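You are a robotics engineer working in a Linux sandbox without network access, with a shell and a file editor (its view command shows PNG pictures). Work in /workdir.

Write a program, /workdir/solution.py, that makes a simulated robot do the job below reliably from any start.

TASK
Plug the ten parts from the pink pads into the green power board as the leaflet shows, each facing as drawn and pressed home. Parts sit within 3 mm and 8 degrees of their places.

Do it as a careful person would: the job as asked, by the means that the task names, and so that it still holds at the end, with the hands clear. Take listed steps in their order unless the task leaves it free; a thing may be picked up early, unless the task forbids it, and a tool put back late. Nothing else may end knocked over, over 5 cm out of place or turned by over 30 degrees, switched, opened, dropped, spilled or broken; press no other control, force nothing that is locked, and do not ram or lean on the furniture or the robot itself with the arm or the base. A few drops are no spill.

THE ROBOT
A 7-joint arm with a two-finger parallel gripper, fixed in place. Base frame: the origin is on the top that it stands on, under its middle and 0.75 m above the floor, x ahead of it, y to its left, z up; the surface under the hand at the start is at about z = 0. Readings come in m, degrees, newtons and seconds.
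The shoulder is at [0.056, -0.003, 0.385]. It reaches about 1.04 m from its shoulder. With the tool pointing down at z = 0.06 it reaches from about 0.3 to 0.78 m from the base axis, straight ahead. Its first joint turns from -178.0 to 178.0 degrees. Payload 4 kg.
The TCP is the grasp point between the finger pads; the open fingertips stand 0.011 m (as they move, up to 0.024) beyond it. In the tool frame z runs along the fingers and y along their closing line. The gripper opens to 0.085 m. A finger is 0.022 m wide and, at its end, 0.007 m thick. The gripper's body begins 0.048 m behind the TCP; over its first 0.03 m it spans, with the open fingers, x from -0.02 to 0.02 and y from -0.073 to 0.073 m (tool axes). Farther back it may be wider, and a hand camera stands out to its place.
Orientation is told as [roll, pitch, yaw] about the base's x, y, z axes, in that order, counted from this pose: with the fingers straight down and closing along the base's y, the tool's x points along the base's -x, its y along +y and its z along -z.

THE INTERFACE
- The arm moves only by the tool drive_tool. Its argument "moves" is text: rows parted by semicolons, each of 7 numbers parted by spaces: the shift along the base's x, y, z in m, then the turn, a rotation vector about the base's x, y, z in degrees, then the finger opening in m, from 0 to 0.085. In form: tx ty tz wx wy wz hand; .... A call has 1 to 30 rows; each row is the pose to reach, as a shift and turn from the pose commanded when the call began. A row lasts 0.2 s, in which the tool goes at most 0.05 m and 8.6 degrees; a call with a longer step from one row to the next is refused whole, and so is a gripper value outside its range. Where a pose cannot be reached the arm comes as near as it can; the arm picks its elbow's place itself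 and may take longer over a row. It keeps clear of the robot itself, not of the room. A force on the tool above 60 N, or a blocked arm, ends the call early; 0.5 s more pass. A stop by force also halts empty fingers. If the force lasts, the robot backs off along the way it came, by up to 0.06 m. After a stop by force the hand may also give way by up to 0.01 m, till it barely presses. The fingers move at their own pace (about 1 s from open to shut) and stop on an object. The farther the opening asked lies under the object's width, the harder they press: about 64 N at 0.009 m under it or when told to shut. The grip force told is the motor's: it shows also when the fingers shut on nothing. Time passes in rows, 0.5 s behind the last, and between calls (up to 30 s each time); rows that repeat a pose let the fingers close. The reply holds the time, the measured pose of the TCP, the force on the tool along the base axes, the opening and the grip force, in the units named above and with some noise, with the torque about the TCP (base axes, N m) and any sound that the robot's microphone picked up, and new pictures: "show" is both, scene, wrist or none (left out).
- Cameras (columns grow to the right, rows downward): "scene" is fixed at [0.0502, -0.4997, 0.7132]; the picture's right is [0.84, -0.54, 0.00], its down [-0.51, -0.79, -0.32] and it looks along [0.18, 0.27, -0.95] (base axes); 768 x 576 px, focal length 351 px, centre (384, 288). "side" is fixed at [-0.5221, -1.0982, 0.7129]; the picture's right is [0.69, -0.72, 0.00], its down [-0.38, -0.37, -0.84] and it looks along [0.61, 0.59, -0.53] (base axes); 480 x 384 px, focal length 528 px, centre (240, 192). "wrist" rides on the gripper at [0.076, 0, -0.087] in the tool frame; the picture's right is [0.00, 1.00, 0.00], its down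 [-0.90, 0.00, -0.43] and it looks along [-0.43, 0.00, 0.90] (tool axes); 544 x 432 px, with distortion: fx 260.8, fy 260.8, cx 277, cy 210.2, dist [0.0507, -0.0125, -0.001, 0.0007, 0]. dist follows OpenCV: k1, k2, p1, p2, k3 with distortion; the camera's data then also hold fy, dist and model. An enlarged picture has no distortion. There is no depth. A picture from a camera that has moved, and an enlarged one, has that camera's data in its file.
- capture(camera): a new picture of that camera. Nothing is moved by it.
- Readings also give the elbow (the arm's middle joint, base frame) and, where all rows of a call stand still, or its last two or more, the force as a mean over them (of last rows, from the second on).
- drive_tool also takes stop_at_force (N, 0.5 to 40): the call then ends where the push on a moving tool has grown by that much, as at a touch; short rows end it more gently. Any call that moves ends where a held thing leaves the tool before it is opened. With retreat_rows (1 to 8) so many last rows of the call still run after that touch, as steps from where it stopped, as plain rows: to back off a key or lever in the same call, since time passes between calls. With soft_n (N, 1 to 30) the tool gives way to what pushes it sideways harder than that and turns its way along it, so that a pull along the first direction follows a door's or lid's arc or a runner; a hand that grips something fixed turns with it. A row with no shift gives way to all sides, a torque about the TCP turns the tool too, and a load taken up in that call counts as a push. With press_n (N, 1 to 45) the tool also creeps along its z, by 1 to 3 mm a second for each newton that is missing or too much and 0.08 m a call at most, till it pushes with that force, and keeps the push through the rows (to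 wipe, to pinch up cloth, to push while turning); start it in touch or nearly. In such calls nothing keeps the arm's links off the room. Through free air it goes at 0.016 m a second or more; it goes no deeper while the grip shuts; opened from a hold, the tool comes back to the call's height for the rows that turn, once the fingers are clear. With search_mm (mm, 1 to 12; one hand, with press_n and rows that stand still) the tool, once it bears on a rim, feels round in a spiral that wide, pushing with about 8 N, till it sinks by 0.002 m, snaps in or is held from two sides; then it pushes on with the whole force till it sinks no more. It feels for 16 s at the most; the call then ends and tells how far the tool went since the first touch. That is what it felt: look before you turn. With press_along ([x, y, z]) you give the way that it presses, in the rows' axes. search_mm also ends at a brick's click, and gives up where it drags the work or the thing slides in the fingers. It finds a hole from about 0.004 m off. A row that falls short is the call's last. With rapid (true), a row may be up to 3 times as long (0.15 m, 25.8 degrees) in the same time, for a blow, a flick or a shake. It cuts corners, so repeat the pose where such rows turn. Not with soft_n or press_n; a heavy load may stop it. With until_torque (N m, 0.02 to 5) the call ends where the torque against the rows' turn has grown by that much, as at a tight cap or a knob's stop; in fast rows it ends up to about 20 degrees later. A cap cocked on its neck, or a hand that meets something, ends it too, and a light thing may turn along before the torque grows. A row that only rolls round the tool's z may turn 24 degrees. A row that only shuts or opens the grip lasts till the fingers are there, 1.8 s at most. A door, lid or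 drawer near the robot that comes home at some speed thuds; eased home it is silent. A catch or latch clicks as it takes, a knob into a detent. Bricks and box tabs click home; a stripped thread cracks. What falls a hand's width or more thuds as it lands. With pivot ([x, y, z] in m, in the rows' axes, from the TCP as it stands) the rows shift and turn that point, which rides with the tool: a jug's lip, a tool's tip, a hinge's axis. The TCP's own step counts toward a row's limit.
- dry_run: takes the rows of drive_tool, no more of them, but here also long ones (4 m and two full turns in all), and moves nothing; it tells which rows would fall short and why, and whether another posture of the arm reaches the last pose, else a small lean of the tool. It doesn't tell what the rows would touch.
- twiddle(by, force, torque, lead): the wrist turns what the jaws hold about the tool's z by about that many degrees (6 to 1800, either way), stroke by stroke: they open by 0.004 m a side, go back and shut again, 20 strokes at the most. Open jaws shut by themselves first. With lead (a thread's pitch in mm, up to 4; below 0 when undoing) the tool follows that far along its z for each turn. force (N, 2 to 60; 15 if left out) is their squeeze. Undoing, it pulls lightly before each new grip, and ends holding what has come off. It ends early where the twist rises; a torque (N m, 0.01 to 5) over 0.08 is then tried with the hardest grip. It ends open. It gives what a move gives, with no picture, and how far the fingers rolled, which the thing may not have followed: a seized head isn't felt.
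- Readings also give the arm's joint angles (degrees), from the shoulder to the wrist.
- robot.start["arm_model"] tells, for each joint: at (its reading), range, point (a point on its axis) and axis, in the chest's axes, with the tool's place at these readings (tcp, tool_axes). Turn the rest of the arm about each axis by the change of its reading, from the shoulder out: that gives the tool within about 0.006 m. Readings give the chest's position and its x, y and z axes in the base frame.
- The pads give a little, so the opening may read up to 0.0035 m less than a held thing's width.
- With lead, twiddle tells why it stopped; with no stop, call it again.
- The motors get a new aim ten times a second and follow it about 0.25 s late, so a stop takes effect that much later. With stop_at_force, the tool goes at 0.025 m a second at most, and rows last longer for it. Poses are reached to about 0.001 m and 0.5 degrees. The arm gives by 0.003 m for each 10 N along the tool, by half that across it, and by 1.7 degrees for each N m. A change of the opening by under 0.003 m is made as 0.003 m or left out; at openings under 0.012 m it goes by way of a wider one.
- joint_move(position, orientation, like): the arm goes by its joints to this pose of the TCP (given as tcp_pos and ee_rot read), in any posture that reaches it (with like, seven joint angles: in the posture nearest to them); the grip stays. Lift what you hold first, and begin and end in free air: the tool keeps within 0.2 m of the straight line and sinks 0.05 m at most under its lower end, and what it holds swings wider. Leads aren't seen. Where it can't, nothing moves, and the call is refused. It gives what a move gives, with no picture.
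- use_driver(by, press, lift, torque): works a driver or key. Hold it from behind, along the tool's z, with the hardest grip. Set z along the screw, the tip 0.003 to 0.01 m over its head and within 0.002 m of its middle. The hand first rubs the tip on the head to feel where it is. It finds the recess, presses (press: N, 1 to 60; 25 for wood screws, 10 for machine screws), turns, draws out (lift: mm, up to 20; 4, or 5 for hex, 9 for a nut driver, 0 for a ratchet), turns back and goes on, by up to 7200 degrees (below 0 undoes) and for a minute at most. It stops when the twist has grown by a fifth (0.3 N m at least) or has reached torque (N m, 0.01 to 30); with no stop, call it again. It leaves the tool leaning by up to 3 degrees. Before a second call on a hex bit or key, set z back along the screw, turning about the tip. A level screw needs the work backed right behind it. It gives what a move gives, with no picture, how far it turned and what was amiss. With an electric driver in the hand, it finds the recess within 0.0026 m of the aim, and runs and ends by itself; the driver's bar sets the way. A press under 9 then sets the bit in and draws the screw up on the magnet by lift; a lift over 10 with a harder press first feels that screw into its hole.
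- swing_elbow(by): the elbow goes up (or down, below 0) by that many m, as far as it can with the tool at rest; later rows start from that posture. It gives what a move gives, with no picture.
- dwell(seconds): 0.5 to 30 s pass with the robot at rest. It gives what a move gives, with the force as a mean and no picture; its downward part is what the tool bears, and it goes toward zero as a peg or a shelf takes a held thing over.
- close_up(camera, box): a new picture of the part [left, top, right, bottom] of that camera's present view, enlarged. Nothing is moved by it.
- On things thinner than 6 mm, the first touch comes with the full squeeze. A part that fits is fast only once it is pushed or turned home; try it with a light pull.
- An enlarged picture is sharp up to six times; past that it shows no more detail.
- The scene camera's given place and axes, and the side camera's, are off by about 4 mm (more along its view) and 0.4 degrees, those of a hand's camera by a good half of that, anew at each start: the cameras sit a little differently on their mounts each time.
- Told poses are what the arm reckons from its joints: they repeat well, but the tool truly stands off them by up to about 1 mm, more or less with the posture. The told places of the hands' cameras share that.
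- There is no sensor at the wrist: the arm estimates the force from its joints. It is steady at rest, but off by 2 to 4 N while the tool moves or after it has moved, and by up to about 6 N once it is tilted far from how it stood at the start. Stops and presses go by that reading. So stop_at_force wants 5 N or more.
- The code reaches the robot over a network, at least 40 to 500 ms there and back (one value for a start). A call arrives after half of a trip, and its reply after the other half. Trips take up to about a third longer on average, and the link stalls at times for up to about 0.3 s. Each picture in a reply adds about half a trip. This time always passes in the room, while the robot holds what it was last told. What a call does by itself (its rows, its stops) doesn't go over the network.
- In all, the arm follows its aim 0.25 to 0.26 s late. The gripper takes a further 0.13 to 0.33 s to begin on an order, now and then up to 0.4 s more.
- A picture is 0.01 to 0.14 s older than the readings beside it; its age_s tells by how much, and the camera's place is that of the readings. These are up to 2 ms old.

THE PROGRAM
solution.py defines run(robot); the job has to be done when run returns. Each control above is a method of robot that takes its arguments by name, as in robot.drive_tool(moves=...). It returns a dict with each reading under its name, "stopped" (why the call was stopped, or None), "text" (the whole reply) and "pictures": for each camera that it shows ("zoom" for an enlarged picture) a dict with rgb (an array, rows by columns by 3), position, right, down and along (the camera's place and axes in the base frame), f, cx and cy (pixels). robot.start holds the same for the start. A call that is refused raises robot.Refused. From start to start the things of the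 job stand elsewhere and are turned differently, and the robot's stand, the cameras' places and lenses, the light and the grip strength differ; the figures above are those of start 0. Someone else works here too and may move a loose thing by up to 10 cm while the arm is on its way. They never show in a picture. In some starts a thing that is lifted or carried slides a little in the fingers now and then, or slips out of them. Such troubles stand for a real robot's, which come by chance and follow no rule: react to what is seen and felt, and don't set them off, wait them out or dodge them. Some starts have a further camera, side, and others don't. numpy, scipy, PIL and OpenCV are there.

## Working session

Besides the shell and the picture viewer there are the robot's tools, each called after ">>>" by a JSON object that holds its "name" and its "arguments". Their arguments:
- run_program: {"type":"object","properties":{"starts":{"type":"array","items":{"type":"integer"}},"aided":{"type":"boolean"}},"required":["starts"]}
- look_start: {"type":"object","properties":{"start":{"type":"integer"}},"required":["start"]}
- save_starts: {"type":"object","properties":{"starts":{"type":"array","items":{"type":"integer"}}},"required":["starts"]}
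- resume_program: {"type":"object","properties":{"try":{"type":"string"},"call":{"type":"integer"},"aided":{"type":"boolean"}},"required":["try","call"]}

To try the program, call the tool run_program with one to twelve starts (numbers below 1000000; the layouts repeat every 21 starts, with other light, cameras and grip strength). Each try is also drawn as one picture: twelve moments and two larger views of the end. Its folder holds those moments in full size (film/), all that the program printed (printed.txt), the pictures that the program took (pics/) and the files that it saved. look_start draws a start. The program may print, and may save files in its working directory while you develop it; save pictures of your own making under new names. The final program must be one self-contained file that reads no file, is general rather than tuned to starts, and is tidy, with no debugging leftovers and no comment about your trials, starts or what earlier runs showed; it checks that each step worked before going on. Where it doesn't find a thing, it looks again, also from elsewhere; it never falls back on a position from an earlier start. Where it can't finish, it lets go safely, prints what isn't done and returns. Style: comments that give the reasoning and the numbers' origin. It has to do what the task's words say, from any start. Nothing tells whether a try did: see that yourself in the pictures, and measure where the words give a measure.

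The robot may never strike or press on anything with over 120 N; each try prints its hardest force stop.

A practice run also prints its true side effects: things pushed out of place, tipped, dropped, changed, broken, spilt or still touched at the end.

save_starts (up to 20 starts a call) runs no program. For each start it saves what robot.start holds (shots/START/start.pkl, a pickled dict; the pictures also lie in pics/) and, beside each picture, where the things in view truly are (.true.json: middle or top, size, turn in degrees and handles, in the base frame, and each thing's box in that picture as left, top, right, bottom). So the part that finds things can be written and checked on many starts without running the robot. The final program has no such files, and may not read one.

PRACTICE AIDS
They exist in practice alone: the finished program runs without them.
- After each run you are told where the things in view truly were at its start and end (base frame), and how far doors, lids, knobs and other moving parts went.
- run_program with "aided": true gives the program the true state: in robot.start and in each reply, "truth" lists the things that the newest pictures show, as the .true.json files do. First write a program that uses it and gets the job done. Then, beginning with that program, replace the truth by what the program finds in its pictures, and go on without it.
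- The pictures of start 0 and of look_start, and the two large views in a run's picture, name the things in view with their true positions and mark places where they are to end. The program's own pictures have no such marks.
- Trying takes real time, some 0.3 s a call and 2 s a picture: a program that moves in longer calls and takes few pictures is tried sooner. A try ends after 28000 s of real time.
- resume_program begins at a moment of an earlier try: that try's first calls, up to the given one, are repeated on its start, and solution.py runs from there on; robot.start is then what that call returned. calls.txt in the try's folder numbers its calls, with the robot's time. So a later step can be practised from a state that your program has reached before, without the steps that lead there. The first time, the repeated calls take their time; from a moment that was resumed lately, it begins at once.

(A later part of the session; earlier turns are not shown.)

```bash
cd /workdir && ls && wc -l src/*.py && cat mk.sh && ls runs | tail -15
```

```text
__pycache__
dev
keep
lg.sh
mk.sh
pics
runs
shots
solution.py
src
start0
tab.py
tmp
    79 src/a_geom.py
    65 src/a_space.py
   229 src/b_shape.py
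   163 src/d_models.py
   310 src/e_arm.py
   203 src/f_sight.py
    72 src/g_plane.py
   315 src/h_bench.py
   267 src/i_plan.py
   423 src/j_job.py
  2126 total
#!/bin/bash
# mk.sh [extra files]: build solution.py
cd /workdir; python - src/[a-y]_*.py "$@" <<'E'
import sys
open('solution.py','w').write('\n\n\n'.join(open(f).read().strip('\n') for f in sys.argv[1:])+'\n')
E
python -m py_compile solution.py
045_start240
046_start228
046_start236
046_start238
046_start244
047_start249
047_start251
047_start257
047_start259
048_start252
048_start253
048_start254
048_start255
048_start256
048_start258
```

```bash
cd /workdir && cat src/h_bench.py
```

```text
# ----------------------------------------------------------------------------
# What is where on the bench
# ----------------------------------------------------------------------------

BENCH = solids(((-2000, 2000), (-2000, 2000), (-50, 0)))
PLATFORM = solids(((-92, 115), (-140, 300), (0, 103)))  # that the arm stands on
# The leaflet leans back from the front edge of its foot, on two gussets that begin 60 mm from its ends.
FOOT = Shape([box(span(0, 420), span(0, 191), (0, 3), "grey")], pitch=5)
SHEET, LEANING = Shape([box(span(0, 420), (0, 3), (0, 297), "grey")], pitch=50), pose(turn(EX, -30), (0, -93, 3))
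STAND = np.concatenate([FOOT.solids, solids((span(0, 300), span(0, 191), (0, 264))),
                        placed(LEANING, solids((span(0, 426), (-12, 16), (0, 300))))])
# The board with the space under its PCB, and its two capacitors.
BOARD_SOLIDS = np.concatenate([BOARD.solids, solids(
    (span(0, 200), span(0, 124), (-PCB_TOP, 0)), (span(-90, 8), span(0, 8), (0, 9)), (span(-30, 8), span(1, 8), (0, 9)))])
# Tools lie beside the row of pads and board, the taller the farther out, and then comes a shelf: (distance, height).
TOOLS_BEGIN = 115.0
CLUTTER = solids(*[((-1500, 1500), (side * out, side * 1500), (0, height)) for side in (1, -1)
                   for out, height in ((TOOLS_BEGIN, 32), (230, 95), (330, 200), (435, 1000))])
LEVEL = trust((100, 100, 0.5), (0.15, 0.15, 100))  # for things that stand flat on the bench


class Part:
    """One of the ten parts: its pose, if known, and whether it is home in its socket."""

    def __init__(self, socket):
        self.socket, self.kind, self.name = socket, socket.kind, f"{socket.kind.name} ({socket.label})"
        self.T, self.home, self.snapped = None, False, False
        self.last = None  # where it was last seen or felt
        self.mistaken = []  # places where something only looked like it from afar


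class Bench:
    def __init__(self, arm):
        self.arm, self.parts = arm, [Part(socket) for socket in SOCKETS]
        self.board, self.pads, self.row, self.balance = None, [], None, np.ones(3)
        # Until the leaflet is found, the hand stays above its height everywhere.
        self.clutter, self.stand = solids(), solids(((-2000, 2000), (-2000, 2000), (0, 270)))
        self.calibrated = False
        self.doubt = False  # whether things may have been disturbed since the last survey

    def placed_parts(self, but):
        poses = ((p, self.board @ p.socket.home if p.home else p.T) for p in self.parts if p is not but)
        return [(part.kind, T) for part, T in poses if T is not None]

    def plugged(self, board):
        return [(part.kind.shape, board @ part.socket.home) for part in self.parts if part.home]

    def shapes(self, but=None):
        return ([(pad.shape, T) for pad, T in self.pads] + [(BOARD, self.board)] * (self.board is not None)
                + [(kind.shape, T) for kind, T in self.placed_parts(but)])

    def things(self, but=None):
        """The solids of all that has been measured. What the fingers need not come near is grown by 1.5 mm."""
        shunned = np.concatenate([PLATFORM, self.stand] + [placed(T, kind.solids) for kind, T in self.placed_parts(but)])
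        shunned[:, 4] += 1.5
        board = [] if self.board is None else [placed(self.board, BOARD_SOLIDS)]
        return np.concatenate([BENCH, shunned, *board] + [placed(T, pad.shape.solids) for pad, T in self.pads])

    def obstacles(self, but=None):
        return np.concatenate([self.things(but), self.clutter])

    def views(self, target, distance, width, count, but=None, load=solids(), views=()):
        """Add to the views, each from another side, until there are so many."""
        views = list(views)
        while len(views) < count:
            self.arm.face(target, distance, self.obstacles(), [v.T[:3, 3] for v in views], self.things(but), load)
            views.append(self.arm.look(target, width))
        return views

    def overviews(self, places, load=solids()):
        """Wide views from high above these places along the row, as far as the arm gets there."""
        views = []
        for along in places:
            try:
                views += self.views(carry(self.row, (along, 0, 0)), 500, 1000, 1, load=load)
            except Slipped:
                raise
            except Mishap:
                continue
        return views

    def survey(self):
        """Find the leaflet, the board, the pads and the parts on and around them."""
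        if self.row is None:
            self.find_row()
        # Looking down on both ends and on the middle of the row shows the leaflet wherever it is in the way.
        views = self.overviews((-300, -80, 80, 300))
        grid = level_grid(self.row[:3, 3], 800, 4, 3)
        pads = find_pads(views, grid)
        if len(pads) < 2:
            raise Mishap("the pads are not in sight")
        self.find_stand(views, grid)
        self.find_board(views)
        views = [self.views(T[:3, 3] + 10 * EZ, 300, 320, 2) for T in pads]
        before = [(part, part.T) for part in self.parts if not self.on_board(part)]
        self.pads = []
        for part, _ in before:
            part.T = None
        self.pads = [self.measure_pad(*found) for found in zip(pads, views)]
        self.spot(sum(views, []))
        for part, T in before:  # what lies farther off than these views show gets its close look later
            if part.T is None and T is not None and self.is_vacant(T, part):
                part.T = T
        self.doubt = False

    def is_vacant(self, T, but):
        return all(np.linalg.norm((T - other)[:3, 3]) > 12 for _, other in self.placed_parts(but))

    def on_board(self, part):
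        return part.T is not None and beyond(carry(inv(self.board), part.T[:3, 3]), BOARD.size[:2]) < 0

    def move_board(self, T):
        """What lies on the board moves with it."""
        for part in self.parts:
            if self.on_board(part):
                part.T = T @ inv(self.board) @ part.T
        self.board = T

    def find_row(self):
        """Find the two pads roughly: with the cameras as they stand, then from other places."""
        robot, grid = self.arm.robot, level_grid((0, 0), 900, 6, PAD_TOP)
        views = [View(picture) for picture in robot.start["pictures"].values()]
        start = heading(self.arm.T[:3, 3])
        for swing in (0, 35, -35, 70, -70, 105, -105, 140, -140):
            pads = [T[:3, 3] for T in find_pads(views, grid)]
            if len(pads) == 2:
                self.row = pose(turn(EZ, heading(pads[1] - pads[0])), np.mean(pads, axis=0))
                self.clutter = placed(self.row, CLUTTER)
                return
            with contextlib.suppress(Mishap):
                views += self.views(turn(EZ, start + swing) @ (450 * EX), 480, 1000, 1)
            views.append(View(robot.capture(camera="scene")["pictures"]["scene"]))
        raise Mishap("the pads are not in sight")

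    def find_stand(self, views, grid):
        """The leaflet stands beyond one end of the row and faces the reader's side, where the floor shows."""
        grey = hues(views, grid)[1]
        grey[beyond(grid - PLATFORM[0, 3], 2 * PLATFORM[0, 4, :2] + 60) < 0] = 0
        aside = carry(inv(self.row), grid)[..., 1]
        back = self.row[:3, 1] * np.subtract(*[np.nanmean(grey[np.abs(aside - y) < 60]) for y in (-230, 230)])
        for rough, score in rectangles(grey, grid, FOOT.size[:2], 10):
            along, aside, _ = np.abs(carry(inv(self.row), rough[:3, 3]))
            if score > 0.4 and along > 350 and aside < 130:  # it scores about 0.6, but so does the floor
                starts = [rough @ pose(turn(EZ, 180 * (rough[:3, 1] @ back < 0) + yaw), (0, off, 0))
                          for yaw, off in ((0, 0), (6, 0), (-6, 0), (0, 20), (0, -20))]
                T, share = max((fit(FOOT, T, views, (16, 8, 4, 2), (T, 1000 * LEVEL), [(SHEET, T @ LEANING)]) for T in starts),
                               key=lambda found: found[1])
                if share > 0.5:
                    self.stand = placed(T, STAND)
                    return
        if not self.pads:  # once it is known, it is only followed
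            raise Mishap("the leaflet is not in sight")

    def find_board(self, overviews, load=solids()):
        grid = level_grid(self.row[:3, 3], 360, 3, PCB_TOP - 4)
        candidates = rectangles(hues(overviews, grid)[1], grid, (212, 134), 4)
        for rough, _ in sorted(candidates, key=lambda c: np.linalg.norm(c[0][:3, 3] - self.row[:3, 3]) / 1000 - c[1]):
            rough = shift(PCB_TOP * EZ) @ rough
            views = self.views(rough[:3, 3], 270, 290, 2, load=load)
            starts = [rough @ pose(turn(EZ, half + yaw), (0, aside, 0))
                      for half in (0, 180) for yaw, aside in ((0, 0), (3, 0), (-3, 0), (0, 6), (0, -6))]
            T, share = max((fit(BOARD, T, views[:1], (8, 5, 3, 1.5), (T, LEVEL / 25), self.plugged(T)) for T in starts),
                           key=lambda found: found[1])
            if share > 0.4:
                self.move_board(T)
                return self.measure_board(views)
        raise Mishap("the board is not in sight")

    def measure_board(self, views):
        """Fit the board; the first time also find how the camera sits, since all views must agree on it."""
        arm = self.arm
        if not self.calibrated:
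            views = self.views(self.board[:3, 3], 260, 270, 5, views=views)
        seen = [inv(view.T) @ fit(BOARD, self.board, [view], (6, 4, 2.5, 1.2, 0.6), others=self.plugged(self.board))[0]
                for view in views]
        level = levelled(self.board, PCB_TOP)
        # A mount is off by about 2.5 mm and 0.25 degrees; one view is good to 0.3 mm and 0.17 degrees.
        loose = np.repeat([2.5, 0.004], 3) * (0.01 if self.calibrated else 1)

        def unknowns(x):
            return nudged(np.eye(4), x[:6]), nudged(level, np.r_[x[6:8], 0, 0, 0, x[8]])

        def errors(x):
            mount, board = unknowns(x)
            return np.concatenate([x[:6] / loose] + [difference(view.T @ mount @ T, board) / np.repeat([0.3, 0.003], 3)
                                                     for view, T in zip(views, seen)])

        mount, self.board = unknowns(least_squares(errors, np.zeros(9), loss="soft_l1", f_scale=2).x)
        arm.camera, self.calibrated = arm.camera @ mount, True

    def measure_pad(self, rough, views):
        inner = carry(rough, level_grid((0, 0), 55, 3, PAD_TOP))
        self.balance = PINK / np.median([sample(view.rgb, view.project(inner)) for view in views], axis=(0, 1, 2))
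        evidence = [Evidence(view, self.balance, rough[:3, 3], 0, self.shapes()) for view in views]
        options = []
        for pad, yaw in itertools.product(PADS, (0, 90, 180, 270)):
            T = rough @ pose(turn(EZ, yaw))
            T, share = fit(pad.shape, T, views, (10, 6, 3, 1.5), (T, LEVEL))
            # Empty seats tell by their edges which pad it is and how it lies, the others by the parts on them.
            ratings = [sum(e.rate(kind.shape, T @ seat) for e in evidence) for kind, seat in pad.seats]
            options.append((share + 0.15 * sum(max(right / (area + 20), 0) for right, area in ratings), pad, T))
        _, pad, T = max(options, key=lambda option: option[0])
        return pad, levelled(T, 0)

    def follow_pads(self, place):
        """Keep up with a pad near this place that has been nudged by some millimetres."""
        for index, (pad, T) in enumerate(self.pads):
            if np.linalg.norm(T[:2, 3] - place[:2]) < 130:
                others = [(kind.shape, where) for kind, where in self.placed_parts(None)]
                now, share = fit(pad.shape, T, [self.arm.look(place, 220)], (8, 4, 2, 1), (T, LEVEL * 10), others)
                if share > 0.4 and np.linalg.norm(carry(now @ inv(T), place) - place) > 1.5:
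                    self.pads[index] = pad, levelled(now, 0)

    def seated(self, part, near, within):
        """Starts for a fit: the part standing either way round in each of its seats, or its socket, near a point."""
        seats = [T @ seat for pad, T in self.pads for kind, seat in pad.seats if kind is part.kind]
        seats += [self.board @ part.socket.home] * (part.last is not None)
        poses = [T @ pose(turn(EZ, yaw)) for T in seats for yaw in (0, 180) if np.linalg.norm(T[:2, 3] - near[:2]) < within]
        return [(T, (T, trust(0.8, 2))) for T in poses]

    def spot(self, views, wanted=None):
        """Look for all missing parts in wide views: in their seats, and wherever their colours gather."""
        middles = [view.on_level(view.size / 2, 13) for view in views]
        grid = level_grid(np.mean(middles, axis=0), 200 + np.ptp(middles, axis=0).max() / 2, 2, 13)
        grid[beyond(carry(inv(self.board), grid), BOARD.size[:2]) < 0, 2] = PCB_TOP + 9
        evidence = [Evidence(view, self.balance, middle, 0, self.shapes()) for view, middle in zip(views, middles)]
        # Of two like parts, the one that has not been handled has the first claim.
        for part in sorted(self.parts, key=lambda part: part.last is not None):
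            if part.home or part.T is not None:
                continue
            kind, others = part.kind, self.shapes()
            heat = sum(e.heat(kind, grid) for e in evidence)
            places = [grid[cell] for cell in peaks(heat, kind.radius * 0.6, 5) if heat[cell] > 0.2 * heat.max()]
            trials = [(T[:3, 3], [(T, prior)]) for T, prior in self.seated(part, grid[0, 0], np.inf)]
            candidates = []
            for place, starts in trials + [(place, None) for place in places]:
                near = [e for e in evidence if e.view.inside(e.view.project(place))]
                if not near or any(np.linalg.norm(place[:2] - other[:2]) < 20 for other in part.mistaken):
                    continue
                # This is a lenient test, the more so in a seat and for the part that gets the strict close look next.
                share, match = (0.3, -0.4) if starts or part is wanted else (0.45, -0.1)
                starts = starts or [(T, None) for T in guesses(kind, near, shift(place - kind.shape.middle), anyhow(7), 4)]
                found = likeliest(kind, near, starts, others, 2)
                if found.share > (0.2 if found.right > 40 else share) and found.match > match and self.rests(part, found.T):
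                    among_tools = abs(carry(inv(self.row), found.T[:3, 3])[1]) > TOOLS_BEGIN  # some resemble parts
                    candidates.append((0.5 * min(found.match, 0.6) + found.share - 0.3 * among_tools, found.T))
                    if candidates[-1][0] > 0.9:
                        break
            if candidates:
                part.T = max(candidates, key=lambda candidate: candidate[0])[1]
                for e in evidence:
                    e.leave_out(kind.shape, part.T)

    def rests(self, part, T):
        """Whether a part in this pose neither floats nor sinks into anything but a seat or a socket."""
        body, things = placed(T, part.kind.solids), self.things(part)
        return clearance(body, things)[0] < 4 and clearance(body[:-1], things)[0] > -4

    def inspect(self, part):
        """Measure a part from close by; tells whether it still is where it was last seen."""
        kind, rough, views = part.kind, part.T, []
        part.last, others = carry(rough, kind.shape.middle), self.shapes(part)
        for count in (2, 4):  # more views where glare or a neighbour leaves the first ones in doubt
            views = self.views(part.last, 190, 3 * kind.radius, count, but=part, views=views)
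            evidence = [Evidence(view, self.balance, part.last, kind.radius + 3, others) for view in views]
            starts = [(T, None) for T in [rough, *guesses(kind, evidence, rough, anyhow(4))]]
            found = likeliest(kind, evidence, starts + self.seated(part, part.last, 12), others, 24)
            if not 0.35 < found.share < 0.65 and (found.share < 0.5 or found.match > 0.1):
                break
        sure = found.share > 0.5 and found.share + found.match > 0.65 and found.area > 30 and self.rests(part, found.T)
        part.T = found.T if sure else None
        return sure

    def locate(self, part):
        """Make sure of a part's pose: where it was, else on the pads, where it was last, and all over the work place."""
        def found(views=()):
            for _ in range(3):
                if part.T is None and views:
                    self.spot(views, part)
                if part.T is None:
                    return False
                # A part that turns up 8 mm or more from the middle of the pictures is measured once more.
                if self.inspect(part) and (np.linalg.norm(carry(part.T, part.kind.shape.middle) - part.last) < 8 or self.inspect(part)):
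                    self.follow_pads(part.last)
                    return True
                part.mistaken.append(part.last)
            return False

        if not self.doubt and found():
            return
        lookouts = [] if part.last is None else [part.last * [1, 1, 0]]
        lookouts += [carry(self.row, (along, aside, 0)) for aside in (0, 130, -130) for along in (0, 210, -210)]
        part.mistaken = []
        self.survey()
        if found():
            return
        for target in lookouts:
            try:
                if found(self.views(target + 10 * EZ, 300, 340, 2)):
                    return
            except Mishap:
                continue
        part.mistaken = []
        raise Lost(f"the {part.name} is nowhere in sight")

    def off_home(self, part, T):
        """For a pose of a part: where its pins' tips are from their home, its lean, and its turn from its facing."""
        S, tips = inv(self.board @ part.socket.home) @ T, -part.kind.plug_length * EZ
        return carry(S, tips) - tips, slant(S[:3, 2]), min(abs(heading((S @ R)[:3, 0])) for R in part.kind.turns)

    def shows_home(self, part, views):
        """Whether the views show the part within 2 mm and 5 degrees of its place; the task allows 3 and 8."""
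        home = self.board @ part.socket.home
        T, share = fit(part.kind.shape, home, views, (2, 1.2, 0.6), (home, trust(0.3, 1.5)), self.shapes(part))
        return share > 0.4 and np.linalg.norm((T - home)[:3, 3]) < 2 and angle(inv(home) @ T) < 5
```

```bash
cd /workdir && cat src/j_job.py
```

```text
# ----------------------------------------------------------------------------
# The job
# ----------------------------------------------------------------------------

TOUCH = 7.0  # N; the force reading is off by up to 4 N while the tool moves
HARDEST = 47.0  # N; push fits take 45 at the most, and the robot stops by itself at 60
ROUNDS = 12  # of looking and acting for one part, before the next has its turn


class Job:
    """held is the pose, in the tool's axes, of the part in the grasp; gripped is where it last came to sit."""

    def __init__(self, robot):
        self.arm = Arm(robot)
        self.bench = Bench(self.arm)
        self.part = self.grasp = self.held = self.gripped = self.edges = None

    def load(self):
        return solids() if self.held is None else placed(self.held, self.part.kind.solids)

    def in_view(self):
        """The shapes that hide things from the hand camera: the fingers and what they hold."""
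        fingers = Shape([box(*spans, "black") for spans in finger_spans(self.arm.gap)], pitch=10)
        return [(fingers, self.arm.T)] + ([] if self.held is None else [(self.part.kind.shape, self.arm.T @ self.held)])

    def hover(self, tool):
        q = hover_posture(self.bench, tool, self.arm.q)
        if q is None:
            raise Mishap("the place is out of reach")
        self.arm.travel(q, self.bench.obstacles(), self.load())

    def lower(self, way, pace=1.0):
        """Move on slowly by that vector; tells whether nothing was touched."""
        return self.arm.glide(shift(way) @ self.arm.aim, pace, stop_at_force=TOUCH)

    def rise(self, way):
        """Start slowly, since pins may still be in their holes."""
        self.arm.glide(shift(10 * unit(way)) @ self.arm.T, 3)
        self.arm.glide(shift(way - 10 * unit(way)) @ self.arm.aim, 10)

    def let_go(self):
        self.part.T, self.held = self.arm.T @ self.held, None
        self.arm.grip(self.grasp.opening)
        self.rise(HOVER * way_out(self.arm.T))

    def pick(self, grasp):
        arm, part, kind = self.arm, self.part, self.part.kind
        arm.grip(grasp.opening)
        self.hover(part.T @ grasp.G)
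        # A last look shows that the part is still there, and takes out this posture's own error.
        view = arm.look(carry(part.T, kind.shape.middle), 3 * kind.radius)
        T, share = fit(kind.shape, part.T, [view], (1.5, 1, 0.6), (part.T, trust((0.5, 0.5, 0.2), 1)),
                       self.bench.shapes(part) + self.in_view())
        if share < 0.4:
            raise Mishap(f"the {part.name} is not where it was")
        tool, out = T @ grasp.G, way_out(T @ grasp.G)
        reached = arm.glide(shift(18 * out) @ tool, 5, stop_at_force=TOUCH)
        if reached:
            arm.settle(shift(18 * out) @ tool)
            reached = self.lower(-18 * out, 1.5) or (arm.T[:3, 3] - tool[:3, 3]) @ out < 1.2
        if not reached:
            self.rise(HOVER * out)
            raise Mishap(f"the fingers met something over the {part.name}")
        if not arm.stopped:
            arm.settle(tool, [out])
        arm.grip(0)
        # The fingers centre the part and square it to their faces; only the rest of their miss remains.
        miss = difference(inv(tool) @ arm.T, np.eye(4)) * [1, 0, 1, 0, 1, 0]
        self.held = self.gripped = inv(grasp.G @ nudged(np.eye(4), miss))
        self.grasp, self.edges, part.T = grasp, np.nan, None
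        if not self.holding():
            self.let_go()
            raise Mishap(f"the fingers did not close on the {part.name} as they should")
        self.draw_out()

    def comes_free(self, shape, where, height):
        """Lift the held part a little; tells whether the pad or board that its pins were in stayed behind.

        These are so light that they would come along before the force reading showed it.
        """
        pins = (self.arm.T @ self.held)[:3, 3]
        self.arm.glide(shift(height * EZ) @ self.arm.aim, 2)
        view = self.arm.look(pins, 220)
        now, _ = max((fit(shape, S, [view], (4, 2, 1), (S, trust(3, 3)), self.in_view())
                      for S in (where, shift(0.8 * height * EZ) @ where)), key=lambda found: found[1])
        return carry(now @ inv(where), pins)[2] - pins[2] < height / 3

    def draw_out(self):
        """Lift the part. Pins that lean in a seat or a socket jam there, so it is set upright first."""
        arm, bench, T = self.arm, self.bench, self.arm.T @ self.held
        holes = [(pad.shape, where, seat) for pad, where in bench.pads for _, seat in pad.seats]
        holes += [(BOARD, bench.board, socket.home) for socket in SOCKETS]
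        shape, where, hole = min(holes, key=lambda h: np.linalg.norm((h[1] @ h[2] - T)[:3, 3]))
        if np.linalg.norm((where @ hole - T)[:3, 3]) > 6 or slant(T[:3, 2]) > 12:
            return self.rise(LIFT * EZ)
        pins, upright = carry(T, -3 * EZ), turn(np.cross(T[:3, 2], EZ), slant(T[:3, 2]))
        start, aside = arm.T, np.cross(where[:3, 3] - pins, EZ)
        for lean in (0, 2, -2, 4, -4):
            arm.glide(shift(pins) @ pose(turn(aside, lean) @ upright) @ shift(-pins) @ start, 2)
            if self.comes_free(shape, where, 15):
                return self.rise((LIFT - 15) * EZ)
        arm.glide(start, 2)
        self.let_go()
        raise Mishap(f"the {self.part.name} sticks where it is")

    def holding(self):
        """The pads give by up to 3.5 mm."""
        return self.arm.squeeze > 5 and max(self.grasp.width - 3.8, 1) < self.arm.gap < self.grasp.width + 1.5

    def cross_edges(self, view, fingers):
        """How far the picture's edges lie off those of the held part that run across it; nan where there are none."""
        shape, T = self.part.kind.shape, self.arm.T @ self.held
        found, edges = Matches(shape, T, view, 1.0, fingers), np.full(len(shape.core), np.nan)
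        gap, _, met = found.gaps(T, 0.3)
        edges[found.index] = np.where((met > 0.3) & (np.abs(found.normal[:, 1]) > 0.7), gap, np.nan)
        return edges

    def watch_part(self, pushed=False):
        """Measure how the part sits in the fingers now.

        One picture tells its distance to 1 mm only, so each fit is tied to a way in which the part can have
        got there: it stayed, it slid along the fingers, or a push drove it up or tipped it between the pads.
        """
        arm, kind = self.arm, self.part.kind
        if not self.holding():
            raise Slipped(f"the {self.part.name} is no longer in the fingers")
        T, fingers = arm.T @ self.gripped, self.in_view()[:1]
        middle = carry(T, kind.shape.middle)
        view = arm.look(middle, 3 * kind.radius + 10)
        evidence = [Evidence(view, self.bench.balance, middle, kind.radius + 5, fingers)]
        _, y, z = arm.T[:3, :3].T
        patch = carry(arm.T, (fingertip(arm.gap) - self.grasp.bite / 2) * EZ)
        slide, lift = np.r_[z, 0, 0, 0], np.r_[way_out(arm.T), 0, 0, 0]
        tip = np.radians(np.r_[np.cross(y, T[:3, 3] - patch), y])
        sight = unit(middle - view.T[:3, 3])
        scatter = np.diag([0.4] * 3 + [np.radians(0.6)] * 3) - 0.35 * np.outer(*[np.r_[sight, 0, 0, 0]] * 2)

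        def tried(step, *ways):
            spread, S = np.vstack([scatter, *ways]), nudged(T, step)
            return Sighting(kind, evidence, S, fingers, (S, np.linalg.inv(spread.T @ spread)))

        def merit(found):
            # A pose must not gain by turning its faint edges out of sight.
            now, before = (Matches(kind.shape, S, view, 0.6, fingers).length.sum() + 5 for S in (found.T, T))
            step = difference(found.T @ shift(kind.body), T @ shift(kind.body))
            return (found.share * min(now / before, 1) + 0.3 * found.match
                    - 0.01 * np.linalg.norm(step[:3]) - 0.3 * np.linalg.norm(step[3:]))

        found = stayed = tried(np.zeros(6))
        # All these ways move the part up or down in the picture. A change of light leaves over 40 % of its edges in place.
        if (np.abs(self.cross_edges(view, fingers) - self.edges) < 0.1).sum() <= 0.4 * np.isfinite(self.edges).sum():
            others = [tried(mm * slide, 1.5 * slide, 3 * tip) for mm in np.arange(0, self.grasp.bite + 2.5, 2.5)]
            others += [tried(mm * lift + degrees * tip, 1.5 * lift, 4 * tip)
                       for mm in (0, 2.5, 5) for degrees in (-20, -10, 0, 10, 20) if pushed]
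            found = max(stayed, *others, key=lambda found: merit(found) + 0.05 * (found is stayed and not pushed))
            if found.share < 0.35:
                raise Unseen(f"the {self.part.name} does not show in the fingers as it should")
        self.held = inv(arm.T) @ found.T
        self.edges = self.cross_edges(view, fingers)
        if found is not stayed:
            self.gripped = self.held

    def watch(self, shape, T, place):
        """Measure the board or a pad around a place on it, from where the hand is; they are loose and may have moved."""
        view = self.arm.look(place, 190)
        others = self.in_view() + [(kind.shape, where) for kind, where in self.bench.placed_parts(None)]
        for reaches in ((2, 1.2, 0.6), (8, 5, 3, 1.5, 0.6)):
            now, share = fit(shape, T, [view], reaches, (T, LEVEL), others)
            if share > 0.35:
                return now
        raise Moved(f"the {'board' if shape is BOARD else 'pad'} is not where it was")

    def watch_board(self):
        board = levelled(self.bench.board, PCB_TOP)
        self.bench.move_board(self.watch(BOARD, board, carry(board, self.part.socket.home[:3, 3])))

    def height(self):
        """How far the held part is above home."""
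        return self.bench.off_home(self.part, self.arm.T @ self.held)[0][2]

    def push(self, lowest, idle):
        """Push down in steps of about 5 N until the part snaps in or the tool is at its lowest, then ease off.

        Tells the force, counted from the idle reading. Held pins that are not 1 mm in at 15 N stand on the rim.
        """
        arm, force = self.arm, 0
        arm.snapped = False
        while not (arm.snapped or force > HARDEST or arm.T[2, 3] < lowest):
            if not arm.glide(shift(-2.4 * EZ) @ arm.aim, 1.2):
                break
            force = arm.force[2] - idle
            if self.held is not None and force > np.interp(self.part.kind.plug_length - self.height(), (0.6, 1.1), (15, HARDEST)):
                break
        for _ in range(3):
            if arm.T[2, 3] - arm.aim[2, 3] > 1.2:
                arm.glide(shift((arm.T[2, 3] - arm.aim[2, 3]) * EZ) @ arm.aim, 3)
        self.part.snapped = arm.snapped
        return force

    def approaches(self, home, watch):
        """Hold the pins just over their holes, a little differently each time, and yield the tool's pose for home.

        watch measures from where the hand is, and tells the part's home anew.
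        """
        arm, length = self.arm, self.part.kind.plug_length
        self.watch_part()
        self.hover(home @ inv(self.held))
        home = watch()
        self.watch_part()
        arm.glide(shift((length + 8) * EZ) @ home @ inv(self.held), 6)
        # The holes catch pins that are up to 0.8 mm off. One camera tells least well how far things
        # are, so after a miss try nearer and farther first.
        for along, across in ((0, 0), (0, 0), (0.8, 0), (-0.8, 0), (0, 0.8), (0, -0.8), (1.6, 0), (-1.6, 0)):
            home = watch()
            self.watch_part()
            tool = home @ inv(self.held)
            if clearance(placed(tool, hand(self.grasp.width)), self.bench.things())[0] < 0:
                raise Mishap(f"the {self.part.name} has slid too far in the fingers")
            sight = unit((arm.T[:3, :3] @ (CAMERA[:3, 3] - 24 * EZ)) * [1, 1, 0])
            over = shift(along * sight + across * np.cross(EZ, sight) + (length + 1.8) * EZ) @ tool
            if arm.glide(over, 2.4, stop_at_force=TOUCH):
                arm.settle(over, point=carry(self.held, -length * EZ))
                yield tool
            else:
                arm.glide(shift(8 * EZ) @ arm.T, 2)
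        raise Mishap(f"the pins of the {self.part.name} do not find their holes")

    def insert(self, facing):
        """Bring the held part's pins into the socket, push it home and let go."""
        arm, bench, part, length = self.arm, self.bench, self.part, self.part.kind.plug_length

        def watch():
            self.watch_board()
            return bench.board @ part.socket.home @ facing

        for tool in self.approaches(bench.board @ part.socket.home @ facing, watch):
            force = self.push(tool[2, 3] - 3, arm.force[2])
            if part.snapped:
                return self.let_go()
            with contextlib.suppress(Mishap):  # the hand must not go anywhere before the part is known to be free
                self.watch_part(pushed=True)
            # A part that is in its holes but takes more than the grip can push is left there to be pressed.
            upright = slant((arm.T @ self.held)[:3, 2]) < 6 and not part.kind.topples
            if force > 25 and upright and 1.5 < self.height() < length - 1:
                return self.let_go()
            pushed = arm.aim
            if not self.comes_free(BOARD, bench.board, np.clip(length + 8 - self.height(), 8, 16)):
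                arm.glide(pushed, 2)  # it is fast, though no snap was heard
                return self.let_go()

    def stand(self, seat):
        """Stand the held part in a seat, which takes no force, and let go."""
        arm, length = self.arm, self.part.kind.plug_length
        pad, where = min(self.bench.pads, key=lambda pad: np.linalg.norm((pad[1] - seat)[:3, 3]))

        def watch():
            return self.watch(pad.shape, where, seat[:3, 3]) @ inv(where) @ seat

        for tool in self.approaches(seat, watch):
            self.lower((tool[2, 3] + 0.5 - arm.aim[2, 3]) * EZ)
            self.watch_part(pushed=True)
            T = arm.T @ self.held
            if T[2, 3] - seat[2, 3] < length / 2 and np.linalg.norm(carry(inv(seat) @ T, -length * EZ)[:2]) < 2.5:
                return self.let_go()
            arm.glide(shift(10 * EZ) @ arm.T, 2)

    def press(self):
        """Press a part that stands in its socket home with the closed fingertips."""
        arm, bench, part = self.arm, self.bench, self.part
        options = []
        for yaw in (90, 270, 0, 180):  # the seam between the fingers had better cross the part's long top edges
            R = turn(EZ, yaw) @ TOOL_DOWN
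            G = part.socket.home @ pose(R, part.kind.crown + fingertip(0) * EZ)
            if clearance(placed(bench.board @ G, hand(0)), bench.things(part))[0] > MARGIN:
                options.append((arm.joints.best(bench.board @ G, arm.q)[1] + 2 * (yaw % 180 == 0), G))
        if not options:
            raise Mishap(f"the fingers find no room on the {part.name}")
        G = min(options, key=lambda option: option[0])[1]
        # A flat part that leans has the pins of its high end on the rim; a drag towards its low end frees them.
        drag = 3 * unit(part.T[:3, 2] * [1, 1, 0]) * (slant(part.T[:3, 2]) > 3 and part.kind.crown[2] < 10)
        arm.grip(0)
        self.hover(bench.board @ G)
        self.watch_board()
        arm.settle(shift(18 * EZ) @ bench.board @ G)
        idle = arm.force[2]
        self.lower(-18 * EZ)
        arm.glide(shift(drag - 2 * EZ) @ arm.aim, 1)
        self.push((bench.board @ G)[2, 3] - 3, idle)
        self.rise(HOVER * EZ)

    def put_down(self, place):
        self.hover(place @ inv(self.held))
        with contextlib.suppress(Unseen):
            self.watch_part()
        self.arm.settle(shift(8 * EZ) @ place @ inv(self.held))
        self.lower(-12 * EZ)
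        self.let_go()

    def shove(self):
        """Shove a part that the fingers cannot get round to where they can."""
        arm = self.arm
        tool, run, stroke = plan_shove(self.bench, self.part)
        out = way_out(tool)
        arm.grip(0)
        self.hover(tool)
        if self.lower(-HOVER * out, 2.5):
            arm.settle(tool, [out])
            before = arm.T
            self.lower(stroke + run * unit(stroke), 2)
            self.part.T = shift(unit(stroke) * max(np.linalg.norm((arm.T - before)[:3, 3]) - run, 0)) @ self.part.T
            arm.glide(shift(-1.5 * unit(stroke) + 3 * out) @ arm.T, 2)
        self.rise(HOVER * out)

    def set_aside(self, put, places):
        """Put the held part in the first of these places that its grasp allows."""
        for place in places:
            tool = place @ inv(self.held)
            if (slant(-tool[:3, 2]) < STEEPEST and clearance(placed(tool, self.grasp.solids), self.bench.obstacles())[0] > 0
                    and hover_posture(self.bench, tool) is not None):
                return put(place)

    def recover(self):
        """Free the hand and get it clear, whatever went wrong: into a seat, onto a pad, or else straight down."""
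        arm, bench, part = self.arm, self.bench, self.part
        arm.aim = arm.T
        if self.held is not None:
            rests = [*resting_poses(part.kind), shift(part.kind.plug_length * EZ)]
            for way in (lambda: self.set_aside(self.stand, free_seats(bench, part)),
                        lambda: self.set_aside(self.put_down, (T for rest in rests for T in free_places(bench, part, rest))),
                        lambda: (self.lower(-arm.T[2, 3] * EZ, 5), self.let_go())):
                if self.held is not None and arm.gap > 1:  # fingers that are shut have nothing between them
                    with contextlib.suppress(Mishap):
                        way()
        if self.held is not None:
            part.last, self.held = arm.T[:3, 3], None
        with contextlib.suppress(Mishap):
            if arm.T[2, 3] < 110:
                self.rise(HOVER * way_out(arm.T))

    def carry_in(self):
        """Take the part from where it is seen to its socket, or to where it is better to grasp."""
        bench, part = self.bench, self.part
        grasp, goal = plan(bench, part)
        if grasp is None:
            return self.shove()
        facing = inv(bench.board @ part.socket.home) @ goal.T
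        self.pick(grasp)
        if not goal.pushed:
            return self.stand(goal.T) if goal.threaded else self.put_down(goal.T)
        try:
            self.insert(facing)
        except Moved:
            self.rise(HOVER * EZ)
            bench.find_board(bench.overviews((-80, 80), self.load()), self.load())
            self.insert(facing)

    def plug_in(self, part):
        """Work on a part until it is home. Each round begins by looking where it is and how it lies."""
        bench, self.part, presses, losses = self.bench, part, 0, 0
        for _ in range(ROUNDS):
            try:
                bench.locate(part)
                tips, lean, twist = bench.off_home(part, part.T)
                if np.linalg.norm(tips) < 1.5 and lean < 5 and twist < 5 and (part.snapped or presses):
                    part.home = True
                    return
                if np.linalg.norm(tips[:2]) < 2.5 and tips[2] < part.kind.plug_length + 3 and lean < 25 and twist < 10 and presses < 2:
                    presses += 1
                    self.press()
                else:
                    presses, part.snapped = 0, False
                    self.carry_in()
                if part.snapped:
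                    self.watch_board()
                    part.home = bench.shows_home(part, [self.arm.look(part.T[:3, 3], 4 * part.kind.radius)])
                    if part.home:
                        return
            except Mishap as mishap:
                losses += isinstance(mishap, Lost)
                if losses == 2:
                    return print(mishap)
                print(f"{mishap}; looking again")
                self.recover()
                bench.doubt = True

    def check(self):
        """Look the whole board over from two sides; a part that does not show at home is open again."""
        bench = self.bench
        bench.find_board(bench.overviews((-80, 80)))
        views = bench.views(bench.board[:3, 3], 230, 240, 2)
        for part in bench.parts:
            if part.home and not bench.shows_home(part, views):
                part.T, part.home = bench.board @ part.socket.home, False

    def work(self):
        bench = self.bench
        for attempt in range(3):
            try:
                bench.survey()
                break
            except Mishap as mishap:
                print(f"{mishap}; looking again")
                bench.row = None
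        else:
            return
        for _ in range(3):
            for part in bench.parts:
                if not part.home:
                    self.plug_in(part)
            with contextlib.suppress(Mishap):
                self.check()
            if all(part.home for part in bench.parts):
                return


def run(robot):
    job = Job(robot)
    try:
        job.work()
    finally:
        job.recover()
    missing = [part.name for part in job.bench.parts if not part.home]
    print("Not plugged in: " + ", ".join(missing) if missing else "All ten parts are plugged in.")
```

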